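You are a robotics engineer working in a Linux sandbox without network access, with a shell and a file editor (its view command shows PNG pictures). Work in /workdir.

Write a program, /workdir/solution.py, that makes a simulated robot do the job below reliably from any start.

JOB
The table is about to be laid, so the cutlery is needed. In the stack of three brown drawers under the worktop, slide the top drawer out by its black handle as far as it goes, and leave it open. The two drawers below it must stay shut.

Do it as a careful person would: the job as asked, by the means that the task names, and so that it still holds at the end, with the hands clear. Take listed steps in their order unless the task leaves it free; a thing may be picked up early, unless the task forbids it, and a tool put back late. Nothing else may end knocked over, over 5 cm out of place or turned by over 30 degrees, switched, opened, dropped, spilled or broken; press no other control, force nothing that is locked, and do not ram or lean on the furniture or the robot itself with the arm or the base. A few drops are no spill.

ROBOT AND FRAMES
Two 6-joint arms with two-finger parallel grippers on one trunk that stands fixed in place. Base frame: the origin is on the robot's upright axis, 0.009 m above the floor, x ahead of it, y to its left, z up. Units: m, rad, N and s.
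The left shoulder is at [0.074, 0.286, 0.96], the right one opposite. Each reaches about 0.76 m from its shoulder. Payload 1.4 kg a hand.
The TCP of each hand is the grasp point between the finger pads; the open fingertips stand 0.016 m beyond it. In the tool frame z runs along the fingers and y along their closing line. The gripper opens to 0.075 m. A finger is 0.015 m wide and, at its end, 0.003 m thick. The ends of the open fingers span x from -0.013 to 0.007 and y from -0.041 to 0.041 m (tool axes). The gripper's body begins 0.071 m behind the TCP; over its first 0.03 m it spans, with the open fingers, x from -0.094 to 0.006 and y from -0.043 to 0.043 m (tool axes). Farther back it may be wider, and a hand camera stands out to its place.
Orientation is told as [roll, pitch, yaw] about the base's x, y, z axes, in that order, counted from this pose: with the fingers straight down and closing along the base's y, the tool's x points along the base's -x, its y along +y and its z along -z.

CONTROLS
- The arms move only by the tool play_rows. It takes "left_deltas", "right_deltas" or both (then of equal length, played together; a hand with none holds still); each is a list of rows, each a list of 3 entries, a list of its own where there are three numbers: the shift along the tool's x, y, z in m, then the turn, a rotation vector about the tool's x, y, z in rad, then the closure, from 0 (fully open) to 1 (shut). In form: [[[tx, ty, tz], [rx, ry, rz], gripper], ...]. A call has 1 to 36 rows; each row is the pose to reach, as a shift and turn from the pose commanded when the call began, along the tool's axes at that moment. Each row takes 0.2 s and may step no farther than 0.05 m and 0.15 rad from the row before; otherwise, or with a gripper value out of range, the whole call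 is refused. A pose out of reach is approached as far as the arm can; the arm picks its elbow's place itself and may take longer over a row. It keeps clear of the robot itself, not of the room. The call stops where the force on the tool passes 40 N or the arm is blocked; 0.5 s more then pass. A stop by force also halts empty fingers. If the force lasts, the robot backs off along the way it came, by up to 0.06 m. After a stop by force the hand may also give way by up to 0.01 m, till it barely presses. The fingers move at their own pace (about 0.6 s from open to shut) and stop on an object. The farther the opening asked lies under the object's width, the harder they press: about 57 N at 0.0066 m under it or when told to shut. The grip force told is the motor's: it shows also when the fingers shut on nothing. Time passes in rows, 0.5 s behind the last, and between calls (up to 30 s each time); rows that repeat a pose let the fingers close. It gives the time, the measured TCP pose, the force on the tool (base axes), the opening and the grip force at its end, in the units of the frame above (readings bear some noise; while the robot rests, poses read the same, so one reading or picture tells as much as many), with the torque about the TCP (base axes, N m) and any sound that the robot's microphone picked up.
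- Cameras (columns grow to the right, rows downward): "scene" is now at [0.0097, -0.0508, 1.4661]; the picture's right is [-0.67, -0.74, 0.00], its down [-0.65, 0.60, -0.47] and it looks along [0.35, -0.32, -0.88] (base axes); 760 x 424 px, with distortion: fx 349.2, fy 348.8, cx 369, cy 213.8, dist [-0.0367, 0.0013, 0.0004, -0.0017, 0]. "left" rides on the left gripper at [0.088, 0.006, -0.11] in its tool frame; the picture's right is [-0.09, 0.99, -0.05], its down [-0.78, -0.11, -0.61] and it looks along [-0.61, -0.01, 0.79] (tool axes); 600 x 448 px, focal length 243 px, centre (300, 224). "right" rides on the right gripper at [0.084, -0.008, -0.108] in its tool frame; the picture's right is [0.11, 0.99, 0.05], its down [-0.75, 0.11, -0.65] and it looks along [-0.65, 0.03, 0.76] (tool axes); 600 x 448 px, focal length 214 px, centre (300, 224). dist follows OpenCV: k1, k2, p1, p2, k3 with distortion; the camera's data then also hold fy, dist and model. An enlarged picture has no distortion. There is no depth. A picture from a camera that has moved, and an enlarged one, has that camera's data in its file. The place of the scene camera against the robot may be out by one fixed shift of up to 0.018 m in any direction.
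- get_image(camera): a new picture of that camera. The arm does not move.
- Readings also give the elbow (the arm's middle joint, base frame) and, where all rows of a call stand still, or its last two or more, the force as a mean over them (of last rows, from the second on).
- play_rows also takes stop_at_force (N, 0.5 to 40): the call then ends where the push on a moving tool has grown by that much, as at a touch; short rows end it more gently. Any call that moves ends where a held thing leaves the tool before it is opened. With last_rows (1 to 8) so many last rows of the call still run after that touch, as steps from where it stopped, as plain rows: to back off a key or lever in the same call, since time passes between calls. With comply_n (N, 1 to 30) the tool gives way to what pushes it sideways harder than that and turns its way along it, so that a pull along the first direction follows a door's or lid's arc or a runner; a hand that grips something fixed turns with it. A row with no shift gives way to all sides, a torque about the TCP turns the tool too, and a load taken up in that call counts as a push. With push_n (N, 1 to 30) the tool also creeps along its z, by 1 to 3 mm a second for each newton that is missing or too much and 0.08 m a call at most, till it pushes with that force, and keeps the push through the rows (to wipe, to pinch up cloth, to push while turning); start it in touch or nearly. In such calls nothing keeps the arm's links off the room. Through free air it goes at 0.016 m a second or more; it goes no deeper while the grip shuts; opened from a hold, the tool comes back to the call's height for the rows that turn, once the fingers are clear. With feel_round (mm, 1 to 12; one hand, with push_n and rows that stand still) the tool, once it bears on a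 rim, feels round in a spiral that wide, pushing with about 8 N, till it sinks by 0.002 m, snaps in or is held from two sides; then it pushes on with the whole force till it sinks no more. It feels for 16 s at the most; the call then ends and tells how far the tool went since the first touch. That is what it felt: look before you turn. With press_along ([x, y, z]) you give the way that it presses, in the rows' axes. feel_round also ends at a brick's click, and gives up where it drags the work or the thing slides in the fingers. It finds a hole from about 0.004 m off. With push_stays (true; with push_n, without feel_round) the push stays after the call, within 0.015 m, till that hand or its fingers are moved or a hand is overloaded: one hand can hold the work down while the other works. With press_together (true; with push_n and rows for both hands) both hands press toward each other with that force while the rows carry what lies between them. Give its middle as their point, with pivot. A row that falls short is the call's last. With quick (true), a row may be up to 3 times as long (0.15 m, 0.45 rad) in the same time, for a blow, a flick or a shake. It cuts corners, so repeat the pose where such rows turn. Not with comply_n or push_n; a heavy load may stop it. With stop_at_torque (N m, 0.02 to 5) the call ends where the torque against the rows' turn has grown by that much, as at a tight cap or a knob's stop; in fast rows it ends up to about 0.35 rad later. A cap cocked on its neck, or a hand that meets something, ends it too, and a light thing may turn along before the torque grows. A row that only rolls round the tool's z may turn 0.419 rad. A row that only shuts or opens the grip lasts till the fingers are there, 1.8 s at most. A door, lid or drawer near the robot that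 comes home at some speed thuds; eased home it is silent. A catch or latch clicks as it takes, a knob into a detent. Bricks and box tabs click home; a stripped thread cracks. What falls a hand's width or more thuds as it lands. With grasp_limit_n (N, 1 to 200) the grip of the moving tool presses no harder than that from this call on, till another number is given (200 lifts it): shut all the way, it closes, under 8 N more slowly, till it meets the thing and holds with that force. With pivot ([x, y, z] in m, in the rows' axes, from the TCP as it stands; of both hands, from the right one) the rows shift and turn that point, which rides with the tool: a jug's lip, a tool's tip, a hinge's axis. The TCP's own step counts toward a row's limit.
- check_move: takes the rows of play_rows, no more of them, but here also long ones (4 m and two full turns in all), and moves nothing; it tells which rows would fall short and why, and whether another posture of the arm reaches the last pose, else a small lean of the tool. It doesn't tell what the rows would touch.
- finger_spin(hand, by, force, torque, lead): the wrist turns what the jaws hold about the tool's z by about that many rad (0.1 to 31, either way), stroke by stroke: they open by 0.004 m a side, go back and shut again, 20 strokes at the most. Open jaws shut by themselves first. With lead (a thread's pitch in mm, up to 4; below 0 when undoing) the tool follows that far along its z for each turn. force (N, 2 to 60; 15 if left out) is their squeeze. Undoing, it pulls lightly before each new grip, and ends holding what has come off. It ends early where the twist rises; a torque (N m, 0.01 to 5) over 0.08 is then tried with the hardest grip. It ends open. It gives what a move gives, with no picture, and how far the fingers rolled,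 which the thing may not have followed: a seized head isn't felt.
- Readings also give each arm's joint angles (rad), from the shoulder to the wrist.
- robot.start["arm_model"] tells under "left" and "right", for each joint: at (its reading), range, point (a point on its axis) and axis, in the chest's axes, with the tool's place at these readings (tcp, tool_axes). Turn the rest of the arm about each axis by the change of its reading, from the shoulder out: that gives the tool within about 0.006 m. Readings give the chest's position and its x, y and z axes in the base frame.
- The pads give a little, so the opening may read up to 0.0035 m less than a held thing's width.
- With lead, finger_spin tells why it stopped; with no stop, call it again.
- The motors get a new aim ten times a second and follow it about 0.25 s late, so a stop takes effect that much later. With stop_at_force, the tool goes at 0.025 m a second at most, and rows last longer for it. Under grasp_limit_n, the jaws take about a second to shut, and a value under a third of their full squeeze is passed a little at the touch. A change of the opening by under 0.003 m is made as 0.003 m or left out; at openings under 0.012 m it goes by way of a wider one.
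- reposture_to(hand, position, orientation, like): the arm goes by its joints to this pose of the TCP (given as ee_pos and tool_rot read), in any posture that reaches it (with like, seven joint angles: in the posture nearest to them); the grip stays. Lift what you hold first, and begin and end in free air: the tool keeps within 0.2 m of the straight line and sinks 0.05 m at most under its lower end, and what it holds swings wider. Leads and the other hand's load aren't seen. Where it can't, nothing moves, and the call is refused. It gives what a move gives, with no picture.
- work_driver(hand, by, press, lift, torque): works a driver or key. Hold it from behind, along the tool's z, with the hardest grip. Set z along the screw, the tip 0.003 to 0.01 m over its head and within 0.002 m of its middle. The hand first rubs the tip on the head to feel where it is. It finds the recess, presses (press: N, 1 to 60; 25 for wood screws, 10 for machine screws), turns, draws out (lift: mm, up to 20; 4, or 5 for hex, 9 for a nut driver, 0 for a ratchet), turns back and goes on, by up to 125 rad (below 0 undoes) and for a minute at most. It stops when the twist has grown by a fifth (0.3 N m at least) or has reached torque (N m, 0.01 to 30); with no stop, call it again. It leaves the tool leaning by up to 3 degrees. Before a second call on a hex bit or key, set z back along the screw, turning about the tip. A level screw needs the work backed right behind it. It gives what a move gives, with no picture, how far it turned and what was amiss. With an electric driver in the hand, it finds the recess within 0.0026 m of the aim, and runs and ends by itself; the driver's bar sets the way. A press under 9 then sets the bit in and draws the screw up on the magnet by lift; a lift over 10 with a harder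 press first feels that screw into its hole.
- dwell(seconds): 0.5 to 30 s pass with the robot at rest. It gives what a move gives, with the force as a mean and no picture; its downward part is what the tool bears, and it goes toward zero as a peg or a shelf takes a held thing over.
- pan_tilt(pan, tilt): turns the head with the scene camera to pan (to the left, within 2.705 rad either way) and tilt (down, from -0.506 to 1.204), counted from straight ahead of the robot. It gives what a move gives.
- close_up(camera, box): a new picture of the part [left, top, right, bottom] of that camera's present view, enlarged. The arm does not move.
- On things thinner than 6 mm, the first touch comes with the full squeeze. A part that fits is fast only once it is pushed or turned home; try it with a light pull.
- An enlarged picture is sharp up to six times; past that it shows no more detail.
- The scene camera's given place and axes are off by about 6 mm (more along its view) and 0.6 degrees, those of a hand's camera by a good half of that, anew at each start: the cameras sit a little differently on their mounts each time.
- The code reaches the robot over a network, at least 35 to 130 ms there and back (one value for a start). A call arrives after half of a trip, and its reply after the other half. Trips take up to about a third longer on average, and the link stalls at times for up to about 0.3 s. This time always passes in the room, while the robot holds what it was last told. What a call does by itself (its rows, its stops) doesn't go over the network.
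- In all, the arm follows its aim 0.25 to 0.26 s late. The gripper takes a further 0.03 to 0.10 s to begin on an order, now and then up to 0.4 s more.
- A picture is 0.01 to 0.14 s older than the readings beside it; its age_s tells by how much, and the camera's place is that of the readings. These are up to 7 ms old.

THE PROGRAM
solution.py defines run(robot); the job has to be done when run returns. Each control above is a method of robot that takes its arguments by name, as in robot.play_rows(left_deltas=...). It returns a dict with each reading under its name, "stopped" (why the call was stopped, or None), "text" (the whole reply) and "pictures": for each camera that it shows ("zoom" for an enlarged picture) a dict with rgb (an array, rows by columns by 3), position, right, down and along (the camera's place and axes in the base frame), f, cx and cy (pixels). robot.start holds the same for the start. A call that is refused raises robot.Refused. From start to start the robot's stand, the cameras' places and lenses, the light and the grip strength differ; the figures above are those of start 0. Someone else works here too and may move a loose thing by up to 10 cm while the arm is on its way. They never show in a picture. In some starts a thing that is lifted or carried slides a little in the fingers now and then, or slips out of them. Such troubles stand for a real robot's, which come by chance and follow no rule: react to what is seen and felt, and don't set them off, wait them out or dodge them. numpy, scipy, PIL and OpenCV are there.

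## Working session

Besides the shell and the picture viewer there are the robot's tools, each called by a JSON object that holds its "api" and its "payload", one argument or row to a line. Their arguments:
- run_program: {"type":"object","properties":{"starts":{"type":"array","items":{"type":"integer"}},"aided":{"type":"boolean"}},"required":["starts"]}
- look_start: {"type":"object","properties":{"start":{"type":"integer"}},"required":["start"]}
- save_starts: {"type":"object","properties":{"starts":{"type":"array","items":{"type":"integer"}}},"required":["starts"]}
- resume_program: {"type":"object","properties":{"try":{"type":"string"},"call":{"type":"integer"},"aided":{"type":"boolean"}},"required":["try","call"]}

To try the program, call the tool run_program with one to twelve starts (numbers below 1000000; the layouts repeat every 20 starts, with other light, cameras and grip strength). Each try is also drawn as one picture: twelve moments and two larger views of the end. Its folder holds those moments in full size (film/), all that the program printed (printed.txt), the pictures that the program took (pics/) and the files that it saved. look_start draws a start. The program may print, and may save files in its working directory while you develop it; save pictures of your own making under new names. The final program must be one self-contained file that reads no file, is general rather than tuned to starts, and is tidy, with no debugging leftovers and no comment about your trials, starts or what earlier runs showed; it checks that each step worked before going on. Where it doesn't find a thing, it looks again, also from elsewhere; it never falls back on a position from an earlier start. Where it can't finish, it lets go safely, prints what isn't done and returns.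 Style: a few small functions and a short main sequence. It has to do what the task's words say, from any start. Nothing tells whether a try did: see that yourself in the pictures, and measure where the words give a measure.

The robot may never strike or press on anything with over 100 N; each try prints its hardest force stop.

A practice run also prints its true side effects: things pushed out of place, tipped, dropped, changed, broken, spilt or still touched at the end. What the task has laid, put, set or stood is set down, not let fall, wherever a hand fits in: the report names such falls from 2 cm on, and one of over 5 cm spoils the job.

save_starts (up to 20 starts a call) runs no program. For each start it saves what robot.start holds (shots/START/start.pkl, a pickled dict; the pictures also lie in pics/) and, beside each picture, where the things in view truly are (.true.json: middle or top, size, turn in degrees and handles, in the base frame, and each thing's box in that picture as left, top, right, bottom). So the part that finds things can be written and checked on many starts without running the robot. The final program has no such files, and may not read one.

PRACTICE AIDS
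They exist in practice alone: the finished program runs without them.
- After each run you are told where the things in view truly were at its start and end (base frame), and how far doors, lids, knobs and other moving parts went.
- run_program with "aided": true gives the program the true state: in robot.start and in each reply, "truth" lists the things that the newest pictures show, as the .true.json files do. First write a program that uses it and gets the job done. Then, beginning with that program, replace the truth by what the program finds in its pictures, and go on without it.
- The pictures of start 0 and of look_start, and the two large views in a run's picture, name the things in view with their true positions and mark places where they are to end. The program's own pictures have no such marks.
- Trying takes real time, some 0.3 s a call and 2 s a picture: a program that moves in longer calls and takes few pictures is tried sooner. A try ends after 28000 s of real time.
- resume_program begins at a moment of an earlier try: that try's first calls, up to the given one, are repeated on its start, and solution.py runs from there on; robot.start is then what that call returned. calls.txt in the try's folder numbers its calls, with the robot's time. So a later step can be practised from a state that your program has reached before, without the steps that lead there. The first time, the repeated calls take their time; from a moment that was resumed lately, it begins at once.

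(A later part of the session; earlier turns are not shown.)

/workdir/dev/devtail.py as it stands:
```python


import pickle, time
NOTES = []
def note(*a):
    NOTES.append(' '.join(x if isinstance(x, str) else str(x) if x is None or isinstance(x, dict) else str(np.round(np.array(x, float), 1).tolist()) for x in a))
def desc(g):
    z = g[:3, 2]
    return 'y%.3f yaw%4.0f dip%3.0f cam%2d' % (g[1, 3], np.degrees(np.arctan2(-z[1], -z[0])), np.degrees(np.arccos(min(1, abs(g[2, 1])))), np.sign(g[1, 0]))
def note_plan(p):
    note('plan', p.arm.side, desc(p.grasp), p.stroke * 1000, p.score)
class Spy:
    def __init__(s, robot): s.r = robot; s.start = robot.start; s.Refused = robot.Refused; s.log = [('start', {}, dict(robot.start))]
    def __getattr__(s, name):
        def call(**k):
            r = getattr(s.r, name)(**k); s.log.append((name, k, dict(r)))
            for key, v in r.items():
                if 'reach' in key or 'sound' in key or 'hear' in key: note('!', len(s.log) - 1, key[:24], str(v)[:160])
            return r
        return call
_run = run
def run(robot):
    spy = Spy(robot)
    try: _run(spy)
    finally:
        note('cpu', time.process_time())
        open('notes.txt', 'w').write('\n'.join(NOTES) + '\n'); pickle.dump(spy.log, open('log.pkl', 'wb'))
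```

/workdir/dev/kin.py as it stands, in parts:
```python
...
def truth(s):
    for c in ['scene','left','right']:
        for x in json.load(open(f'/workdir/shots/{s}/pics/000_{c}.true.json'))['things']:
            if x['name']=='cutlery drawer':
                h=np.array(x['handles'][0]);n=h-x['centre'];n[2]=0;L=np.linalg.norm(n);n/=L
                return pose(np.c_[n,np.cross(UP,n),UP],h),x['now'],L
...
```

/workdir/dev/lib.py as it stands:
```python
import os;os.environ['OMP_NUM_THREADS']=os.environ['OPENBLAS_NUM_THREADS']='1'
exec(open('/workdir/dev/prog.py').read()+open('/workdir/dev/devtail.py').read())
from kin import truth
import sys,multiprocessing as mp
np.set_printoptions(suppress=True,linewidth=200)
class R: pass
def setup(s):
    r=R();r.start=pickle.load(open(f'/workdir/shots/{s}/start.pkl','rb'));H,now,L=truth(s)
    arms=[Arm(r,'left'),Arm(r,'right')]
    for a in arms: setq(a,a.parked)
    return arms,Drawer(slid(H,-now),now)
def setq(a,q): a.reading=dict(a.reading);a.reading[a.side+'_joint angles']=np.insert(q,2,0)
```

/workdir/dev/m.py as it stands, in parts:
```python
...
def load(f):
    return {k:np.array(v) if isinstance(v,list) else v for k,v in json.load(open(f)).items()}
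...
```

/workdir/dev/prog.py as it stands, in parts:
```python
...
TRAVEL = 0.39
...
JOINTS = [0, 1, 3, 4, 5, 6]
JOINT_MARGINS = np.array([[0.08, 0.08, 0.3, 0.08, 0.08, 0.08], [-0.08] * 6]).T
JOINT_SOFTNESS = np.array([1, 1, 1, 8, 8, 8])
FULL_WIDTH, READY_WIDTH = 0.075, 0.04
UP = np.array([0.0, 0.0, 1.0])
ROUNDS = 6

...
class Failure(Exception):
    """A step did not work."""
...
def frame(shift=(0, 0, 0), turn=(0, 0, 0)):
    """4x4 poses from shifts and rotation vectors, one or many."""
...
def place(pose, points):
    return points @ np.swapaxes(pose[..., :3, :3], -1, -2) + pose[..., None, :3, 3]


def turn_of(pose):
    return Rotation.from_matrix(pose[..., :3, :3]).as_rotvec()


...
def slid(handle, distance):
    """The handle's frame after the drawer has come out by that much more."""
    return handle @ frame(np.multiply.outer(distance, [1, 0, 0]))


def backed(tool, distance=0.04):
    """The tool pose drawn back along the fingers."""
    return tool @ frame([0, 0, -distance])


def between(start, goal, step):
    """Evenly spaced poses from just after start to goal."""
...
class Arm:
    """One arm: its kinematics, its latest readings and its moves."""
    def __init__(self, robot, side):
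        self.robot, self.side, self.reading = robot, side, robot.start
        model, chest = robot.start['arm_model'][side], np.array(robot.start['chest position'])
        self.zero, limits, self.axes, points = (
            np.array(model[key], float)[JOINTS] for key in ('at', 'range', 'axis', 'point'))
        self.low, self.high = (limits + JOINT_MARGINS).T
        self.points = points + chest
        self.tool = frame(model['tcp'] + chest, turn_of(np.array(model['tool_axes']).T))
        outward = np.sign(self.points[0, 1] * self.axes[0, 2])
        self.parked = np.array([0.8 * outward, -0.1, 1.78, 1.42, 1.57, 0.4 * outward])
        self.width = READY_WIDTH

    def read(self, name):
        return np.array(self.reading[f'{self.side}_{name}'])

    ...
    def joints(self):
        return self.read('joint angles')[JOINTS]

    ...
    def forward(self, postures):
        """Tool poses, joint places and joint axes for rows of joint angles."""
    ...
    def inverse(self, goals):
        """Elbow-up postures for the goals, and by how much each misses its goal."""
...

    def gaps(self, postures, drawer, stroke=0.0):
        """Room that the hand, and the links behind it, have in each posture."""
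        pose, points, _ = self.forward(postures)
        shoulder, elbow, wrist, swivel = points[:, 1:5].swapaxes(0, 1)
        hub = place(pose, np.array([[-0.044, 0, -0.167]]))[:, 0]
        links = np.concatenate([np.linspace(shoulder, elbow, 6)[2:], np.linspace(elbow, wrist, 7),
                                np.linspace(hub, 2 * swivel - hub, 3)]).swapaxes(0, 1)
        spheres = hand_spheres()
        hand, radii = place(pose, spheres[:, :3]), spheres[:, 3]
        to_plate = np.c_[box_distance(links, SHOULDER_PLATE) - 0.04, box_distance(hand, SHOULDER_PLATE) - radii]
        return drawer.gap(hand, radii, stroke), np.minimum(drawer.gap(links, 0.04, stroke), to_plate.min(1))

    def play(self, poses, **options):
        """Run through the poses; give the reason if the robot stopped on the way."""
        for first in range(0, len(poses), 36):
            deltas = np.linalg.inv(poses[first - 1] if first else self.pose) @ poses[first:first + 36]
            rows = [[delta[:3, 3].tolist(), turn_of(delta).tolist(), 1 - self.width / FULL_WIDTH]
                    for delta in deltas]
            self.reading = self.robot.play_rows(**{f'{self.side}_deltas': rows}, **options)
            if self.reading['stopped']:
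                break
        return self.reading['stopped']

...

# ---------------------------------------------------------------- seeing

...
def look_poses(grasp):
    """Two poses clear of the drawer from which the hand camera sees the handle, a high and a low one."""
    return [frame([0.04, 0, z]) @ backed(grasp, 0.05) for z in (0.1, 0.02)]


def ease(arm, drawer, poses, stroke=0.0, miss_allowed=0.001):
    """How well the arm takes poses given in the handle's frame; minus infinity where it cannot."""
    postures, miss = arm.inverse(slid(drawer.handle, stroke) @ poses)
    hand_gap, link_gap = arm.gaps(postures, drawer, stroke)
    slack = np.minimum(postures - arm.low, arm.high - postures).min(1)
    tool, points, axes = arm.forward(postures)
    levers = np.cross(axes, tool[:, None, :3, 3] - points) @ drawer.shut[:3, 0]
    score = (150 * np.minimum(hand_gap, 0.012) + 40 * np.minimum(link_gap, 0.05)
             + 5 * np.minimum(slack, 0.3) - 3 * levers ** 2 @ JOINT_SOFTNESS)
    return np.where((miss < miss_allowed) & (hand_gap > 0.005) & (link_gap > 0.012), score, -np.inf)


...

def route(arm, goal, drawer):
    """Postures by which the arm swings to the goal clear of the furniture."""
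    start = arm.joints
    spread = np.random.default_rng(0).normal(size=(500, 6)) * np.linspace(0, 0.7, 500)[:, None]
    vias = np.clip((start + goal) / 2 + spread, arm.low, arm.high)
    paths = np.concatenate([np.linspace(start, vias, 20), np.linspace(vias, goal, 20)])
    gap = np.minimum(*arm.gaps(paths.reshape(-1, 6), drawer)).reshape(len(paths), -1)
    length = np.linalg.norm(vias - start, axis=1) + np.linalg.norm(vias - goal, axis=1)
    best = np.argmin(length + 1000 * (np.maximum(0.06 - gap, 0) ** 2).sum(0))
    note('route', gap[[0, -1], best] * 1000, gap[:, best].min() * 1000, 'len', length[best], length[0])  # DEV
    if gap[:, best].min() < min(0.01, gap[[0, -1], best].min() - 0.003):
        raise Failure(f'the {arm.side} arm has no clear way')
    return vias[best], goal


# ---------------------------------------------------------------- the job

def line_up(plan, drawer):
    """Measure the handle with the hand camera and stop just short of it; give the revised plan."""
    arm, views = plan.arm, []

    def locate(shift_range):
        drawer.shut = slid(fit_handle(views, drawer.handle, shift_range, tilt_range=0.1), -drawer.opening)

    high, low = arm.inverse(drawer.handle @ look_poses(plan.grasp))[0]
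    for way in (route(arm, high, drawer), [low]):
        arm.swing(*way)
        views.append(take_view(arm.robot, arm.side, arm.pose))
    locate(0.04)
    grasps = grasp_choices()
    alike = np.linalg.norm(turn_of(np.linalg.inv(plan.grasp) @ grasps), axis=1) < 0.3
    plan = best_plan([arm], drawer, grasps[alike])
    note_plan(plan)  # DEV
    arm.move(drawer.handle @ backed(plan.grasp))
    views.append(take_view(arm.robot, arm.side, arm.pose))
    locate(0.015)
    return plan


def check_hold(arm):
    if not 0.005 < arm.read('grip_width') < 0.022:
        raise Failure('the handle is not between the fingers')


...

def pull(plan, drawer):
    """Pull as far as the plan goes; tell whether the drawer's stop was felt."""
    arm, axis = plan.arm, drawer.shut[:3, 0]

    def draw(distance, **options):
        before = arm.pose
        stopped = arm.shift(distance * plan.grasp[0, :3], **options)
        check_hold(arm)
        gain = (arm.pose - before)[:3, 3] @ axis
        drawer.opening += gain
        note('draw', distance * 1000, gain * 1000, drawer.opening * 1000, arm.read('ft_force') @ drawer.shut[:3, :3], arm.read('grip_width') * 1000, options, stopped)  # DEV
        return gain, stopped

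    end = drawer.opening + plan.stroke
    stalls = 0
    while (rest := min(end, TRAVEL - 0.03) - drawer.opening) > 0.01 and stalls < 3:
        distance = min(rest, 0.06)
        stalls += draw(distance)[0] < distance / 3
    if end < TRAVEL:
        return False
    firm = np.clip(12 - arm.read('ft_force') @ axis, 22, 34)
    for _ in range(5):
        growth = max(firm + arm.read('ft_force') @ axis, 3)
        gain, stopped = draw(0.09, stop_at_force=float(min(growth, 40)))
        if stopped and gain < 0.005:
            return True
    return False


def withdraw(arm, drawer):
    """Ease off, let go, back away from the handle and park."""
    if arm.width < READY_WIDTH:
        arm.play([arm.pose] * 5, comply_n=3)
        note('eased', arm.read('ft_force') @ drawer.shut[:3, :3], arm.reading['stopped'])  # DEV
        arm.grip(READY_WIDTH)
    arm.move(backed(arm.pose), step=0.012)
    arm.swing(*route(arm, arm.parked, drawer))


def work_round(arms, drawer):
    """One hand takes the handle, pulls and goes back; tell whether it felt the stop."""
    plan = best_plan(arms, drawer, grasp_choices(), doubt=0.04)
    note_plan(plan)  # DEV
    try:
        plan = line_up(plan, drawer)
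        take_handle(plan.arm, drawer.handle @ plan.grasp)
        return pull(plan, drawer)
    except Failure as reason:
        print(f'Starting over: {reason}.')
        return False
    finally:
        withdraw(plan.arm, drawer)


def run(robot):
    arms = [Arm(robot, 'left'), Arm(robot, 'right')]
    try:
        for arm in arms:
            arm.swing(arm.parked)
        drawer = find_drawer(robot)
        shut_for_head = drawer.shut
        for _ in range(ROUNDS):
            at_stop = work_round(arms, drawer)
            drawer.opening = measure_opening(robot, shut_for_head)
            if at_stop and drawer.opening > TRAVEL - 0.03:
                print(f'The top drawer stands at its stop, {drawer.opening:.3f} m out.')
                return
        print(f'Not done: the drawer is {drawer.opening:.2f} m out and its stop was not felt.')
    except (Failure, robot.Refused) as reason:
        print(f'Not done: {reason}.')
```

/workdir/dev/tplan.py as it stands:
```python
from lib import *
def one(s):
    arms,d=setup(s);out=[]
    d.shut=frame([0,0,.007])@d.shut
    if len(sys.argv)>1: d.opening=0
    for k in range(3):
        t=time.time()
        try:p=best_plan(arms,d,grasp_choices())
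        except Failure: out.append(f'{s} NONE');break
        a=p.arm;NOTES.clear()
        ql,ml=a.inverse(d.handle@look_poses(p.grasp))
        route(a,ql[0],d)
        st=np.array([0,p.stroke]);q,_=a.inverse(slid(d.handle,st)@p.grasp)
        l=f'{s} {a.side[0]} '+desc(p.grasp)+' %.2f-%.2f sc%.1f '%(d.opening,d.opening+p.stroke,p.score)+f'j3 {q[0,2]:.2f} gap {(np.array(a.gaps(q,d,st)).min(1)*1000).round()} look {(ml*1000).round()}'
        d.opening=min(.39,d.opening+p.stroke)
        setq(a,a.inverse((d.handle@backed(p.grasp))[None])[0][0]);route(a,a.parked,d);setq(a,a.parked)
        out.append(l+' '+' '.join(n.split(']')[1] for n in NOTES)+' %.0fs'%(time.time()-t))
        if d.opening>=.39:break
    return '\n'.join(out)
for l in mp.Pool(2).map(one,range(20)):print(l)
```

View /workdir/runs/006_start12/film.png

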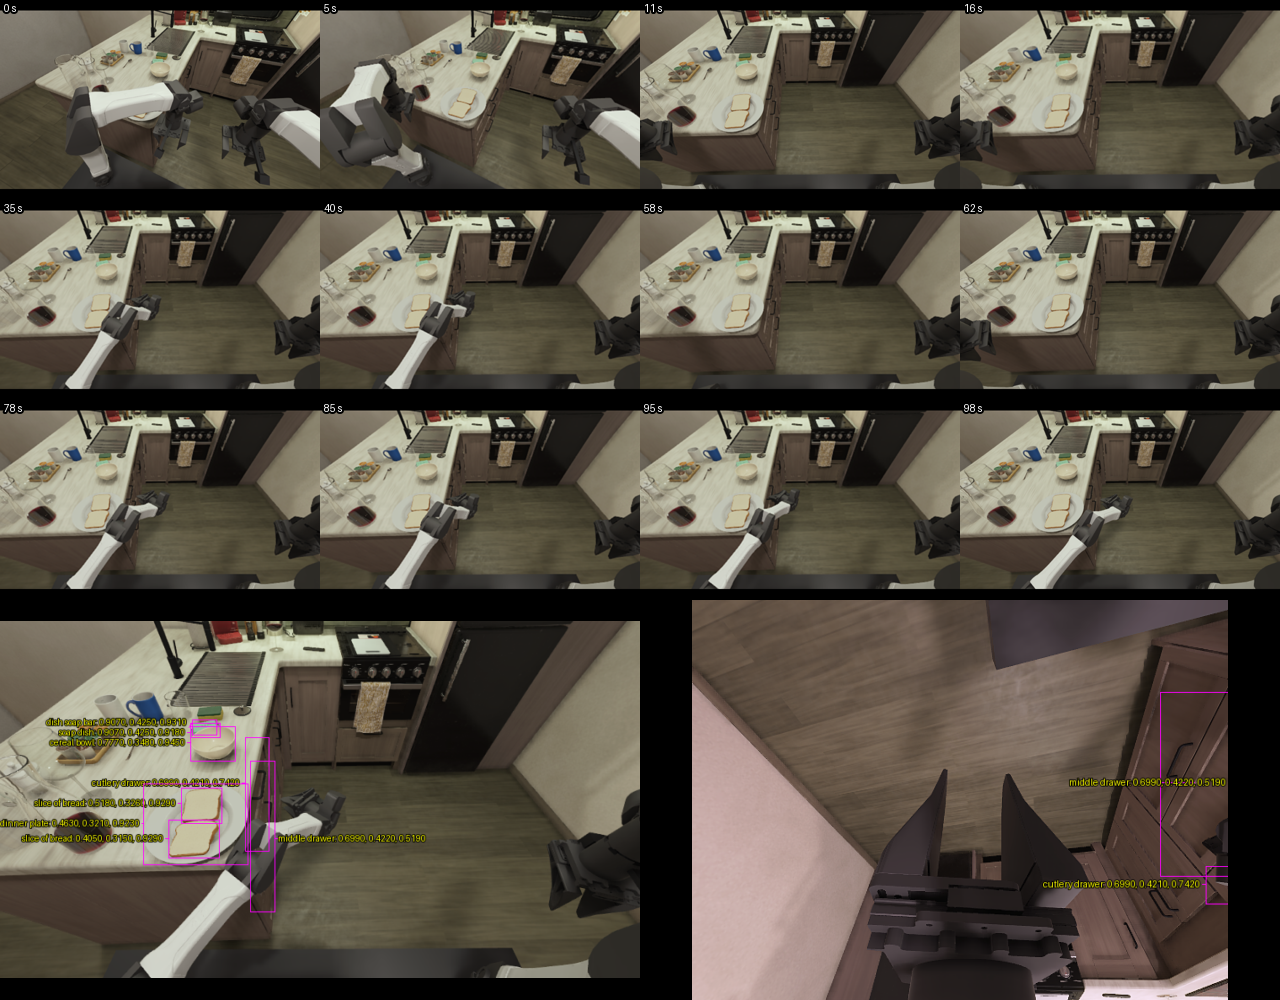

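```bash
cd /workdir/dev; cat > show.py <<'E'
from lib import *
import re
run_,a,b=sys.argv[1],int(sys.argv[2]),int(sys.argv[3]);s=int(run_.split('start')[1])
log=pickle.load(open(f'/workdir/runs/{run_}/log.pkl','rb'))
H,now,L=truth(s%20);S=slid(H,-now)
for i,(n,k,r) in enumerate(log):
    if a<=i<=b:
        if n!='play_rows': print(i,n);continue
        side='left' if 'left_deltas' in k else 'right'
        print(i,side[0],len(k[side+'_deltas']),{x:round(v,1) for x,v in k.items() if 'deltas' not in x},'t%.1f'%r['time'],(place(np.linalg.inv(S),np.array([r[side+'_ee_pos']]))[0]*1000).round(),np.array(r[side+'_joint angles'])[JOINTS].round(2),(np.array(r[side+'_ft_force'])@S[:3,:3]).round(),r[side+'_grip_width'],(r['stopped'] or '')[:int(sys.argv[4]) if len(sys.argv)>4 else 30],*[v for x,v in r.items() if 'reach' in x or 'sound' in x])
E
python3 show.py 006_start12 12 22; python3 show.py 006_start13 14 20; python3 show.py 006_start0 19 28; python3 show.py 006_start0 42 45 400
```

```text
12 get_image
13 l 1 {} t38.2 [ 13. -77.   3.] [ 0.51  1.26  1.15 -0.35  2.77 -1.1 ] [-5. -8.  5.] 0.04 
14 l 4 {} t39.7 [ -5. -55.  -5.] [ 0.46  1.32  1.07 -0.37  2.72 -1.14] [-3. -6.  4.] 0.04 
15 l 4 {} t41.5 [ -5. -54.   1.] [ 0.46  1.32  1.05 -0.38  2.74 -1.15] [-1. -3.  2.] 0.0099 
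16 l 5 {} t43.1 [  5. -54.   2.] [ 0.48  1.5   0.64 -0.02  2.88 -1.04] [-16. -13.   6.] 0.0096 
17 l 5 {} t44.3 [ -4. -56.   5.] [ 0.47  1.66  0.32  0.22  2.96 -1.  ] [-12.  -0.   2.] 0.0096  row 3 (row 3: the arm is stretched; short by 0.011 m and 0.0 rad)
18 l 5 {} t45.1 [  4. -58.   3.] [ 0.48  1.68  0.29  0.24  2.96 -0.99] [-10.  -4.   4.] 0.0096  row 1 (row 1: the arm is stretched; short by 0.011 m and 0.0 rad)
19 l 5 {'comply_n': 3} t46.8 [ -0. -55.   4.] [ 0.48  1.59  0.46  0.11  2.94 -1.02] [-7. 10.  0.] 0.0096 
20 l 4 {} t48.4 [ 65. -57.  -5.] [ 0.57  1.59  0.45  0.12  2.83 -1.01] [-2. -4.  2.] 0.0398 
21 l 4 {} t49.8 [ 90. -84.  -8.] [ 0.63  1.5   0.62  0.15  2.86 -0.88] [ 6.  8. -4.] 0.0398 
22 l 36 {} t58.5 [-312. -439.  488.] [-0.22 -0.43  1.44  0.73  2.48 -0.53] [0. 0. 4.] 0.0398 
14 l 1 {} t32.6 [ 66. -59.   4.] [ 0.39  1.26  1.19 -0.49  2.69 -1.18] [-1. -4.  3.] 0.04 
15 l 4 {} t34.2 [ 65. -60.   2.] [ 0.39  1.26  1.19 -0.48  2.7  -1.15] [ 1. -3. -0.] 0.0104 
16 l 5 {} t35.8 [ 99. -61.   3.] [ 0.45  1.39  0.9  -0.21  2.82 -1.04] [-9. -7.  3.] 0.01 
17 l 5 {} t37.1 [146. -65.   7.] [ 0.52  1.66  0.3   0.22  2.91 -0.94] [-4. -5.  2.] 0.0096  row 4 (row 4: the arm is stretched; short by 0.003 m and 0.0 rad)
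18 l 2 {} t37.9 [145. -65.   6.] [ 0.52  1.66  0.3   0.22  2.91 -0.94] [-3. -6.  3.] 0.0096  row 1 (row 1: the arm is stretched; short by 0.007 m and 0.0 rad)
19 l 2 {} t38.7 [146. -66.   6.] [ 0.52  1.67  0.29  0.23  2.91 -0.93] [-3. -5.  2.] 0.0096  row 1 (row 1: the arm is stretched; short by 0.008 m and 0.0 rad)
20 l 2 {} t39.5 [147. -66.   6.] [ 0.53  1.68  0.27  0.25  2.91 -0.93] [-2. -4.  2.] 0.0096  row 1 (row 1: the arm is stretched; short by 0.007 m and 0.0 rad)
19 r 5 {} t46.2 [348. -43.   4.] [ 1.    1.09  1.02  0.68  2.44 -0.17] [-6. 10.  0.] 0.0098 
20 r 2 {} t47.2 [366. -42.   4.] [ 1.03  1.13  0.95  0.76  2.44 -0.12] [-8. 14.  0.] 0.0098 
21 r 8 {'stop_at_force': 13.8} t51.0 [414. -45.   4.] [1.13 1.46 0.3  1.27 2.51 0.08] [-12.  -0.   0.] 0.0098  row 8 (row 8: the arm can't take that pose from this posture; short by 0.012 m and 0.0 rad)
22 r 8 {'stop_at_force': 10.0} t51.8 [414. -45.   4.] [1.13 1.47 0.28 1.28 2.51 0.08] [-12.  -3.   0.] 0.0098  row 1 (row 1: the arm can't take that pose from this posture; short by 0.009 m and 0.0 rad)
23 r 8 {'stop_at_force': 10.3} t52.5 [415. -44.   4.] [1.13 1.49 0.24 1.3  2.52 0.08] [-13.  -6.   0.] 0.0099  row 1 (row 1: the arm can't take that pose from this posture; short by 0.009 m and 0.0 rad)
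24 r 8 {'stop_at_force': 9.1} t53.3 [415. -45.   4.] [1.14 1.49 0.25 1.29 2.54 0.08] [-13.  -7.  -0.] 0.0098  row 1 (row 1: the arm can't take that pose from this posture; short by 0.009 m and 0.0 rad)
25 r 8 {'stop_at_force': 8.7} t54.1 [415. -44.   4.] [1.14 1.5  0.23 1.3  2.55 0.08] [-15.  -6.  -3.] 0.0099  row 1 (row 1: the arm can't take that pose from this posture; short by 0.009 m and 0.0 rad)
26 r 5 {'comply_n': 3} t55.6 [413. -50.  11.] [1.13 1.43 0.34 1.21 2.56 0.07] [-10.  -4.   1.] 0.0098 
27 r 4 {} t57.2 [456. -44.   1.] [1.2  1.41 0.4  1.2  2.48 0.08] [ 2. -5. -0.] 0.0398 
28 r 4 {} t58.6 [476. -35.  23.] [1.24 1.4  0.32 1.33 2.48 0.15] [-0.  1. -0.] 0.0398  row 4 (row 4: the arm can't take that pose from this posture; short by 0.01 m and 0.0 rad)
42 l 4 {} t91.9 [363. -42. -14.] [ 0.2   0.85  2.3  -1.12  0.77  1.3 ] [ 4. -1.  2.] 0.0104 
43 l 8 {'stop_at_force': 26.5} t94.1 [366. -45. -14.] [ 0.2   0.85  2.33 -1.17  0.8   1.31] [-2. -0. -0.] 0.0104 stopped in row 4 (left hand): the force on the tool changed by as much as was asked; the commanded pose now lies on the row's line, as far along as the tool got
44 l 5 {'comply_n': 3} t95.7 [366. -45. -14.] [ 0.2   0.85  2.33 -1.17  0.8   1.31] [-2. -0. -1.] 0.0104 
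45 l 4 {} t97.2 [369. -44. -18.] [ 0.2   0.85  2.33 -1.14  0.8   1.31] [-0.  0. -1.] 0.0403 
```

```bash
cd /workdir/dev; cat > stiff.py <<'E'
from lib import *
rows=[]
for run_ in ['006_start0','006_start12','006_start13']:
    log=pickle.load(open(f'/workdir/runs/{run_}/log.pkl','rb'))
    r=R();r.start=log[0][2]
    for side in ('left','right'):
        a=Arm(r,side);cmd=a.pose;ok=True
        for i,(n,k,rep) in enumerate(log):
            if n!='play_rows' or side+'_deltas' not in k: continue
            row=k[side+'_deltas'][-1];cmd=cmd@frame(row[0],row[1])
            if rep['stopped'] or any('reach' in x for x in rep) or 'comply_n' in k: break
            a.reading=rep;q=a.joints;qc,m=a.inverse(cmd[None])
            if m[0]>1e-3: continue
            T,P,A=a.forward(q[None]);tau=-(np.cross(A[0],T[0,:3,3]-P[0])@a.read('ft_force')+A[0]@a.read('moment'))
            rows.append(np.r_[qc[0]-q,tau]);print(run_,side[0],i,((qc[0]-q)*1000).round(),tau.round(1),a.read('grip_width'))
rows=np.array(rows)
for j in range(6):
    p=np.polyfit(rows[:,j],rows[:,6+j],1);print(j,p.round(2),np.std(rows[:,6+j]-np.polyval(p,rows[:,j])).round(2))
E
python3 stiff.py | tail -50; head -c 2500 ../runs/002_start1/printed.txt; echo; head -c 2500 ../runs/002_start6/printed.txt
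```

```text
006_start0 l 42 [  7.  16. -13.  13.  10.  36.] [ 0.7  0.9 -0.1  0.6  0.5  0.2] 0.0104
006_start0 r 2 [ 3. -7.  5.  1. -1.  3.] [-0.  -0.2  0.1  0.3 -0.   0. ] 0.04
006_start0 r 6 [ -1.  13.  -7. -15.   5. -10.] [ 2.2 -0.3 -2.4 -1.6 -1.1 -0.1] 0.04
006_start0 r 8 [ -2.  15.   8. -13.   4.  -6.] [-0.2  1.9  1.3  0.4 -0.2  0.2] 0.04
006_start0 r 10 [ -3.  20. -20.  23.  -5.   6.] [ 1.  -0.1 -1.6 -1.2 -0.9 -0. ] 0.04
006_start0 r 12 [ -3.  19. -25.  26.  -6.   8.] [ 0.7 -1.  -2.3 -1.5 -0.8 -0.1] 0.04
006_start0 r 13 [ -2.  16. -16.  15.  -6.  -1.] [ 1.  -0.9 -2.8 -2.1 -1.2 -0.3] 0.04
006_start0 r 14 [ -2.  16.  -3.  10. -11.  -3.] [ 0.7 -0.1 -1.1 -0.9 -0.7 -0.1] 0.0098
006_start0 r 15 [23. -3. 11. 47. -6. 26.] [0.9 1.2 2.2 1.3 0.6 0.3] 0.0098
006_start0 r 16 [ 25.  -6.  12.  38. -15.  21.] [1.1 0.7 1.9 1.3 0.6 0.1] 0.0098
006_start0 r 17 [ 28.  -9.  10.  34. -25.  19.] [ 2.   0.4  0.7  0.5 -0.   0.1] 0.0098
006_start0 r 18 [ 25.   6. -17.  37. -17.  14.] [ 3.4 -1.1 -1.8 -1.1 -0.7  0.1] 0.0098
006_start0 r 19 [ 28.  10. -20.  15.  -9.   1.] [ 4.  -1.3 -2.6 -1.8 -0.9  0.1] 0.0098
006_start0 r 20 [ 30.   9. -20.  10.  -8.   0.] [ 4.9 -1.6 -3.3 -2.4 -1.1  0. ] 0.0098
006_start12 l 1 [-1. -6.  3.  1. -6.  0.] [-0.1 -0.2 -0.2  0.2  0.1 -0.1] 0.04
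006_start12 l 6 [  2.  13. -10.   6.  -2.   5.] [ 0.4  0.3 -0.  -0.1 -0.1  0.1] 0.04
006_start12 l 7 [  2.   5.  17. -21.  -5. -12.] [-1.6  0.2  1.1  0.5  1.1  0.1] 0.04
006_start12 l 9 [ 1. 13. -2. 20. -9. 13.] [-0.3  1.3  0.6  0.1 -0.3  0.2] 0.04
006_start12 l 11 [-2.  7.  4. -7. -5. -5.] [-0.9 -0.2  0.5  0.1  0.6 -0. ] 0.04
006_start12 l 13 [ -2.  11.  -1. -10.  -7.  -2.] [ 1.8  1.5 -0.5 -0.2 -1.8  0.2] 0.04
006_start12 l 14 [ -3.  21. -19.  -5.  -5.  -6.] [ 1.1  1.1 -0.3 -0.1 -1.4  0.2] 0.04
006_start12 l 15 [ -3.  16.   2.   7. -23.   1.] [ 0.2  0.7  0.1  0.1 -0.8  0. ] 0.0099
006_start12 l 16 [ 69.  15. -11. -16. -92.   1.] [ 7.4  1.2 -0.8 -0.7 -3.3  0.2] 0.0096
006_start12 r 2 [-4. -7.  5.  5. -3. -7.] [-0.4  0.4  2.   1.3  0.2  0. ] 0.04
006_start13 l 1 [ 1. -7.  8.  5. -1.  8.] [-0.3  0.2  1.1  0.8  0.1  0.1] 0.04
006_start13 l 6 [  3.   7. -11.   9.   9.  -1.] [-2.3  0.2  1.5  1.2  1.   0. ] 0.04
006_start13 l 8 [  2.   8.  17. -20.  10. -11.] [ 0.2  0.4  0.1 -0.1 -0.2  0. ] 0.04
006_start13 l 10 [ -3.  16.  12. -10.   7. -10.] [-1.4  0.2  1.1  0.3  1.  -0. ] 0.04
006_start13 l 12 [ -3.   9. -11.   5.  -2.  -0.] [ 0.9  0.3 -1.3 -0.3 -1.5  0.1] 0.04
006_start13 l 13 [-2. 10. -6.  9. -7. -2.] [ 0.9  0.8 -0.5 -0.  -1.4  0. ] 0.04
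006_start13 l 14 [-3. 10.  2. 12. -7.  0.] [ 0.3  1.2  0.1  0.1 -0.8  0.1] 0.04
006_start13 l 15 [ -3.  10.   2.   8. -11. -38.] [-0.8  0.1  0.   0.3 -0.3 -0.2] 0.0104
006_start13 l 16 [ 36.   8.  -8.  13. -55. -36.] [ 4.6  0.4 -0.8 -0.2 -2.4 -0.1] 0.01
006_start13 r 2 [  1. -11.  12.  -1.  -6.  -4.] [-0.3  0.5  1.7  1.   0.1 -0.1] 0.04
006_start13 r 28 [  3.  14.  -9.  -7. -11.  -6.] [ 0.7  0.6  0.1  0.1 -0.1 -0.1] 0.04
006_start13 r 30 [ -3.  19. -18.  -9. -10.  -5.] [-0.1  2.1  0.5  0.6  0.4  0. ] 0.04
006_start13 r 32 [  3.  20. -18.  13.   8.   4.] [-1.2  1.5 -0.2  0.6  0.8  0.2] 0.04
006_start13 r 34 [ 2. 19. -9.  0.  5.  9.] [-0.6  0.4 -0.1  0.2  0.3  0.1] 0.04
006_start13 r 35 [  6.  21. -18.   3.   9.   9.] [0.4 1.1 0.1 0.4 0.2 0.2] 0.04
006_start13 r 36 [  3.  19. -16.  29.   2. -28.] [-0.5  1.2  0.4  0.7  0.6 -0.4] 0.0115
006_start13 r 37 [ -4.  -9.  19.  44. -19. -49.] [-0.2  2.4  3.2  0.9 -0.5 -0.5] 0.0111
006_start13 r 38 [ -3. -11.  19.  47. -23. -55.] [ 0.   1.9  2.9  0.7 -0.5 -0.6] 0.0111
006_start13 r 39 [ -8.  -8.  25.  33. -26. -59.] [-0.3  1.6  2.7  0.6 -0.5 -0.6] 0.0111
006_start13 r 40 [ -9.  -9.  22.  33. -34. -59.] [-0.5  1.3  2.5  0.4 -0.8 -0.7] 0.0111
0 [98.56  0.07] 0.99
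1 [-4.93  0.59] 0.86
2 [87.79  0.28] 0.92
3 [4.31 0.03] 0.84
4 [34.95  0.  ] 0.65
5 [8.99 0.  ] 0.11
['stopped', 'text', 'time', 'left_ee_pos', 'left_tool_rot', 'left_ft_force', 'left_moment', 'left_grip_width', 'left_finger_force', 'left_joint angles', 'left_elbow', 'right_ee_pos', 'right_tool_rot', 'right_ft_force', 'right_moment', 'right_grip_width', 'right_finger_force', 'right_joint angles', 'right_elbow', 'chest position', 'chest axes', 'head pan, tilt', 'truth', 'pictures', 'arm_model'] ['Refused', '__class__', '__copy__', '__deepcopy__', '__delattr__', '__dict__', '__dir__', '__doc__', '__eq__', '__firstlineno__', '__format__', '__ge__', '__getattr__', '__getattribute__', '__getstate__', '__gt__', '__hash__', '__init__', '__init_subclass__', '__le__', '__lt__', '__module__', '__ne__', '__new__', '__reduce__', '__reduce_ex__', '__repr__', '__setattr__', '__sizeof__', '__static_attributes__', '__str__', '__subclasshook__', '__weakref__', '_answer', '_n', 'start']
{'name': 'cutlery drawer', 'centre': [0.828, -0.219, 0.735], 'handles': [[0.648, -0.074, 0.823]], 'moves': 'slides', 'axis': [-0.78, 0.63, 0.0], 'now': 0.0, 'shut_open': [0.0, 0.39]}
time: 1.3
left_ee_pos: [0.33, 0.2115, 0.989]
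left_tool_rot: [-0.003, 0.014, 0.0]
left_ft_force: [0.3, -0.5, 0.7]
left_moment: [-0.03, -0.03, 0.03]
left_grip_width: 0.075
left_finger_force: 0.0
left_joint angles: [0.271, 0.218, 0.0, 1.55, 1.386, 1.562, 0.271]
left_elbow: [0.134, 0.2791, 1.2179]
right_ee_pos: [0.2749, -0.4501, 0.9863]
right_tool_rot: [-0.01, 0.002, -0.003]
right_ft_force: [0.3, -0.2, -0.1]
right_moment: [-0.06, -0.04, 0.02]
right_grip_width: 0.075
right_finger_force: 0.1
right_joint angles: [-0.52, 0.099, 0.0, 1.695, 1.344, 1.58, -0.517]
right_elbow: [0.1, -0.3231, 1.223]
chest position: [-0.0001, -0.0001, 0.9601]
chest axes: [[1.0, 0.0, 0.0], [0.0, 1.0, 0.0], [0.0, 0.0, 1.0]]
head pan, tilt: [-0.115, 0.852] dict_keys([])
taken dict_keys(['stopped', 'text', 'taken', 'truth', 'pictures'])
6.00 times; it has an f, cx and cy of its own {'position': array([ 0.0472, -0.0107,  1.4859]), 'right': array([-0.1148, -0.9934,  0.    ]), 'down': array([-0.7472,  0.0864, -0.6589]), 'along': array([ 0.6546, -0.0757, -0.7522]), 'f': 1767.3, 'cx': 397.0, 'cy': 249.9, 'age_s': 0.026, 'rgb': (422, 760, 3)}
1.81 times; it has an f, cx and cy of its own {'position': array([ 0.0472, -0.0107,  1.4859]), 'right': array([-0.1148, -0.9934,  0.    ]), 'down': array([-0.7472,  0.0864, -0.6589]), 'along': array([ 0.6546, -0.0756, -0.7522]), 'f': 532.3, 'cx': 384.7, 'cy': 194.8, 'age_s': 0.029, 'rgb': (422, 760, 3)}
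{'stopped
['stopped', 'text', 'time', 'left_ee_pos', 'left_tool_rot', 'left_ft_force', 'left_moment', 'left_grip_width', 'left_finger_force', 'left_joint angles', 'left_elbow', 'right_ee_pos', 'right_tool_rot', 'right_ft_force', 'right_moment', 'right_grip_width', 'right_finger_force', 'right_joint angles', 'right_elbow', 'chest position', 'chest axes', 'head pan, tilt', 'truth', 'pictures', 'arm_model'] ['Refused', '__class__', '__copy__', '__deepcopy__', '__delattr__', '__dict__', '__dir__', '__doc__', '__eq__', '__firstlineno__', '__format__', '__ge__', '__getattr__', '__getattribute__', '__getstate__', '__gt__', '__hash__', '__init__', '__init_subclass__', '__le__', '__lt__', '__module__', '__ne__', '__new__', '__reduce__', '__reduce_ex__', '__repr__', '__setattr__', '__sizeof__', '__static_attributes__', '__str__', '__subclasshook__', '__weakref__', '_answer', '_n', 'start']
{'name': 'cutlery drawer', 'centre': [0.658, 0.444, 0.732], 'handles': [[0.656, 0.212, 0.82]], 'moves': 'slides', 'axis': [-0.01, -1.0, 0.0], 'now': 0.0, 'shut_open': [0.0, 0.39]}
time: 1.1
left_ee_pos: [0.2538, 0.4747, 0.9841]
left_tool_rot: [0.011, 0.002, 0.003]
left_ft_force: [0.4, -0.4, 0.2]
left_moment: [0.01, -0.01, -0.01]
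left_grip_width: 0.075
left_finger_force: 0.0
left_joint angles: [-0.628, 0.084, 0.0, 1.723, 1.332, 1.58, -0.625]
left_elbow: [0.0941, 0.3251, 1.2232]
right_ee_pos: [0.3111, -0.1179, 0.9856]
right_tool_rot: [0.008, 0.0, 0.002]
right_ft_force: [0.0, 0.2, 0.4]
right_moment: [0.0, 0.0, -0.01]
right_grip_width: 0.075
right_finger_force: 0.0
right_joint angles: [0.55, 0.284, 0.0, 1.478, 1.375, 1.562, 0.548]
right_elbow: [0.1399, -0.251, 1.2131]
chest position: [-0.0001, 0.0001, 0.96]
chest axes: [[1.0, 0.0, 0.0], [0.0, 1.0, 0.0], [0.0, 0.0, 1.0]]
head pan, tilt: [0.314, 0.85] dict_keys([])
taken dict_keys(['stopped', 'text', 'taken', 'truth', 'pictures'])
6.02 times; it has an f, cx and cy of its own {'position': array([0.0433, 0.029 , 1.4859]), 'right': array([ 0.3087, -0.9512,  0.    ]), 'down': array([-0.7149, -0.232 , -0.6597]), 'along': array([ 0.6274,  0.2036, -0.7516]), 'f': 2095.8, 'cx': 345.9, 'cy': 307.8, 'age_s': 0.033, 'rgb': (422, 760, 3)}
1.83 times; it has an f, cx and cy of its own {'position': array([0.0433, 0.029 , 1.4859]), 'right': array([ 0.3087, -0.9512,  0.    ]), 'down': array([-0.7149, -0.232 , -0.6597]), 'along': array([ 0.6274,  0.2036, -0.7516]), 'f': 639.1, 'cx': 369.0, 'cy': 212.9, 'age_s': 0.05, 'rgb': (422, 760, 3)}
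{'stopped': None, 'text
```

```bash
cd /workdir/dev; cp prog.py prog_v1.py; python3 - <<'E'
s=open('prog.py').read()
def swap(a,b,new):
    global s
    i=s.index(a);j=s.index(b,i);s=s[:i]+new+s[j:]
s=s.replace("JOINT_SOFTNESS = np.array([1, 1, 1, 8, 8, 8])","JOINT_STIFFNESS = np.array([90, 90, 90, 28, 28, 10])  # N m per rad")
swap("    def gaps(self","    def gaps(self",'''    def flex(self, postures, direction):
        """How far the joints, and the tool, give way for each newton along the direction."""
        pose, points, axes = self.forward(postures)
        levers = np.cross(axes, pose[:, None, :3, 3] - points) @ direction
        return levers / JOINT_STIFFNESS, (levers ** 2 / JOINT_STIFFNESS).sum(1)

''')
swap("    def play(self","# ---------------------------------------------------------------- seeing",'''    def play(self, poses):
        """Take the aim through the poses; give the reason if the robot stopped on the way."""
        for first in range(0, len(poses), 36):
            part = poses[first:first + 36]
            rows = [[delta[:3, 3].tolist(), turn_of(delta).tolist(), 1 - self.width / FULL_WIDTH]
                    for delta in np.linalg.inv(self.aim) @ part]
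            self.reading = self.robot.play_rows(**{f'{self.side}_deltas': rows})
            self.aim = self.pose if self.reading['stopped'] else part[-1]
            if self.reading['stopped']:
                break
        return self.reading['stopped']

    def move(self, *goals, step=0.02):
        """Go straight from goal to goal through free air, making up for the arm's sag."""
        self.aim = self.pose
        legs = zip((self.aim,) + goals, goals)
        if self.play([pose for start, goal in legs for pose in between(start, goal, step)]):
            raise Failure(f'the {self.side} arm met something on its way')

    def swing(self, postures):
        self.move(*self.forward(postures)[0], step=0.045)

    def strain(self, pose, direction, force):
        """Aim so that the soft joints exert this force when the tool is at the pose."""
        posture = self.inverse(pose[None])[0]
        wound = np.clip(posture + force * self.flex(posture, direction)[0], self.low, self.high)
        return self.play(between(self.aim, self.forward(wound)[0][0], 0.012))

    def grip(self, width):
        self.width = width
        self.play([self.aim] * 4)


''')
s=s.replace("        self.width = READY_WIDTH\n","        self.aim, self.width = self.pose, READY_WIDTH\n")
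swap("    tool, points, axes = arm.forward(postures)\n    levers","    return np.where((miss",'''    softness = arm.flex(postures, drawer.shut[:3, 0])[1]
    score = (150 * np.minimum(hand_gap, 0.012) + 40 * np.minimum(link_gap, 0.05)
             + 5 * np.minimum(slack, 0.3) - 300 * softness)
''')
swap("def route(","# ---------------------------------------------------------------- the job",'''def route(arm, goal, drawer):
    """Postures by which the arm swings to the goal, bowed out to clear the furniture."""
    path = np.linspace(arm.joints, goal, 6 + int(np.linalg.norm(goal - arm.joints) / 0.11))
    bows = np.sin(np.outer(np.linspace(0, np.pi, len(path)), [1, 2, 3])) / [1, 2, 4]
    random = np.random.default_rng(0)
    for spread in np.geomspace(0.4, 0.05, 16):
        sizes = random.normal(size=(100, 3, 6)) * np.linspace(0, spread, 100)[:, None, None]
        paths = np.clip(path + bows @ sizes, arm.low, arm.high)
        gaps = np.minimum(*arm.gaps(paths.reshape(-1, 6), drawer)).reshape(len(paths), -1)
        lengths = np.linalg.norm(np.gradient(paths, axis=1), axis=2)
        best = np.argmin((lengths * (1 + np.exp((0.05 - gaps) / 0.012))).sum(1))
        path, gap = paths[best], gaps[best]
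    note('route', gap[[0, -1]] * 1000, gap.min() * 1000, 'len', lengths[best].sum(), np.linalg.norm(goal - arm.joints))  # DEV
    if gap.min() < min(0.01, gap[[0, -1]].min() - 0.003):
        raise Failure(f'the {arm.side} arm has no clear way')
    return path[1:]


''')
swap("    high, low = arm.inverse","        views.append",'''    for posture in arm.inverse(drawer.handle @ look_poses(plan.grasp))[0]:
        arm.swing(route(arm, posture, drawer))
''')
swap("def pull(","def work_round",'''def pull(plan, drawer):
    """Pull as far as the plan goes; tell whether the drawer's stop was felt.

    While the drawer runs, the hand goes on in strokes. At the start, where it sticks
    and near its end, the hand instead pulls a little harder each time.
    """
    arm, axis, hand = plan.arm, drawer.shut[:3, 0], plan.arm.pose
    end, force, stalls, running = drawer.opening + plan.stroke, 0.0, 0, False
    for _ in range(40):
        stroke = min(0.06, min(end, TRAVEL - 0.01) - drawer.opening)
        stroke, force = (stroke, force) if running and stroke > 0.01 else (0, force + FORCE_STEP)
        stopped = arm.strain(frame(stroke * axis) @ hand, axis, force)
        check_hold(arm)
        gain, softness = (arm.pose - hand)[:3, 3] @ axis, arm.flex(arm.joints[None], axis)[1][0]
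        hand[:3, 3] = arm.pose[:3, 3]
        drawer.opening += gain
        note('draw', stroke * 1000, force, '>', gain * 1000, drawer.opening * 1000, arm.read('ft_force') @ drawer.shut[:3, :3], 'soft', softness * 1000, 'turn', np.degrees(turn_of(np.linalg.inv(hand) @ arm.pose)), arm.read('grip_width') * 1000, stopped)  # DEV
        force = max(force + (stroke - gain) / softness, 0)
        running = gain > 0.6 * (stroke or FORCE_STEP * softness)
        stalls = 0 if running else stalls + 1
        near_stop = drawer.opening > TRAVEL - 0.03
        if stopped or force > FORCE_LIMIT or (near_stop and stalls >= 3):
            return near_stop
        if end < TRAVEL and drawer.opening > end - 0.012:
            break
    return False


def withdraw(arm, drawer):
    """Ease off, let go, back away from the handle and park."""
    if arm.width < READY_WIDTH:
        arm.strain(arm.pose, drawer.shut[:3, 0], 0)
        before = arm.pose  # DEV
        note('eased', arm.read('ft_force') @ drawer.shut[:3, :3], arm.reading['stopped'])  # DEV
        arm.grip(READY_WIDTH)
        note('jump', (arm.pose - before)[:3, 3] @ drawer.shut[:3, :3] * 1000)  # DEV
    arm.move(backed(arm.pose), step=0.012)
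    arm.swing(route(arm, arm.parked, drawer))


''')
s=s.replace("arm.swing(arm.parked)","arm.swing(np.linspace(arm.joints, arm.parked, 20))")
s=s.replace("ROUNDS = 6","FORCE_STEP, FORCE_LIMIT = 5, 40\nROUNDS = 6")
open('prog.py','w').write(s)
E
python3 tplan.py | cut -c1-150; cd ..; cat dev/prog.py dev/devtail.py > solution.py
```

```text
0 r y-0.035 yaw  25 dip 40 cam 1 0.06-0.42 sc16.7 j3 0.98 gap [ 6. 65.] look [0. 0.]  97.3 len 2.2 2.1  25.8 len 2.9 2.6 6s
1 l y-0.035 yaw  -0 dip 40 cam 1 0.00-0.42 sc15.8 j3 0.52 gap [ 7. 21.] look [0. 0.]  56.3 len 2.7 2.6  28.0 len 2.8 2.6 7s
2 r y0.035 yaw  42 dip 20 cam 1 0.04-0.42 sc16.8 j3 0.98 gap [12. 50.] look [0. 0.]  91.3 len 2.8 2.6  20.6 len 3.8 3.0 5s
3 l y0.000 yaw  -0 dip 20 cam 1 0.05-0.42 sc18.7 j3 0.84 gap [11. 46.] look [0. 0.]  99.2 len 3.0 2.9  26.6 len 3.4 3.1 7s
4 r y-0.035 yaw  -0 dip 20 cam-1 0.07-0.42 sc18.1 j3 0.73 gap [11. 40.] look [0. 0.]  97.6 len 3.1 3.0  26.6 len 3.7 3.5 7s
5 l y-0.035 yaw -11 dip 20 cam 1 0.06-0.42 sc17.7 j3 1.10 gap [10. 46.] look [0. 0.]  104.3 len 2.9 2.9  25.0 len 3.2 2.9 8s
6 r y-0.065 yaw -40 dip 10 cam-1 0.00-0.42 sc16.1 j3 0.74 gap [12. 31.] look [0. 0.]  61.1 len 3.4 3.3  20.0 len 3.5 3.4 6s
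7 l y-0.035 yaw  -0 dip 20 cam 1 0.04-0.42 sc18.4 j3 0.88 gap [11. 50.] look [0. 0.]  100.7 len 3.0 2.9  26.6 len 3.3 3.1 7s
8 r y0.000 yaw  -0 dip 20 cam-1 0.07-0.42 sc18.7 j3 1.30 gap [11. 65.] look [0. 0.]  106.8 len 3.0 2.9  26.6 len 3.2 2.9 8s
9 l y-0.065 yaw -50 dip 10 cam-1 0.06-0.18 sc5.3 j3 1.38 gap [12. 37.] look [0. 0.]  25.1 len 3.1 2.7  20.2 len 3.6 3.0 5s
9 r y-0.065 yaw -40 dip 10 cam-1 0.18-0.42 sc16.7 j3 1.03 gap [12. 50.] look [0. 0.]  94.1 len 3.3 3.2  20.0 len 3.5 3.3 6s
10 r y0.000 yaw  48 dip 40 cam 1 0.00-0.38 sc12.7 j3 2.12 gap [ 7. 62.] look [0. 0.]  38.1 len 2.2 1.9  21.6 len 3.5 2.8 5s
10 l y0.000 yaw  10 dip 10 cam 1 0.38-0.42 sc18.5 j3 1.52 gap [14. 72.] look [0. 0.]  104.3 len 3.1 3.0  25.4 len 3.4 3.3 6s
11 l y-0.035 yaw -11 dip 20 cam 1 0.05-0.42 sc17.8 j3 0.90 gap [10. 50.] look [0. 0.]  100.4 len 3.0 2.9  25.0 len 3.4 3.0 7s
12 r y-0.065 yaw -30 dip  0 cam 1 0.00-0.42 sc14.9 j3 0.56 gap [11. 15.] look [0. 0.]  65.4 len 3.3 3.2  22.3 len 3.7 3.5 6s
13 l y-0.065 yaw -50 dip 10 cam-1 0.07-0.17 sc4.4 j3 1.23 gap [12. 28.] look [0. 0.]  38.2 len 3.0 2.7  20.2 len 3.5 3.0 5s
13 r y-0.065 yaw -25 dip  0 cam 1 0.17-0.42 sc15.8 j3 0.82 gap [11. 28.] look [0. 0.]  78.0 len 3.3 3.2  22.2 len 3.7 3.5 6s
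14 l y0.000 yaw  -0 dip 20 cam 1 0.00-0.42 sc18.1 j3 0.64 gap [11. 38.] look [0. 0.]  69.1 len 3.0 2.9  26.6 len 3.3 3.1 7s
15 l y-0.035 yaw -12 dip 30 cam 1 0.00-0.42 sc17.0 j3 0.82 gap [ 7. 28.] look [0. 0.]  60.8 len 2.7 2.6  25.6 len 2.2 2.0 6s
16 r y-0.065 yaw -25 dip 10 cam 1 0.07-0.42 sc16.4 j3 0.91 gap [ 9. 40.] look [0. 0.]  92.1 len 3.1 3.0  21.2 len 3.5 3.3 6s
17 r y-0.065 yaw -35 dip 10 cam-1 0.07-0.42 sc16.9 j3 1.01 gap [12. 48.] look [0. 0.]  94.1 len 3.3 3.2  20.0 len 3.4 3.2 6s
18 r y-0.065 yaw -45 dip 20 cam-1 0.07-0.42 sc16.5 j3 0.84 gap [11. 46.] look [0. 0.]  97.6 len 3.2 3.1  19.5 len 3.3 3.1 6s
19 r y-0.065 yaw -35 dip 10 cam-1 0.03-0.42 sc16.9 j3 0.98 gap [12. 45.] look [0. 0.]  93.1 len 3.4 3.3  20.0 len 3.5 3.2 6s
```

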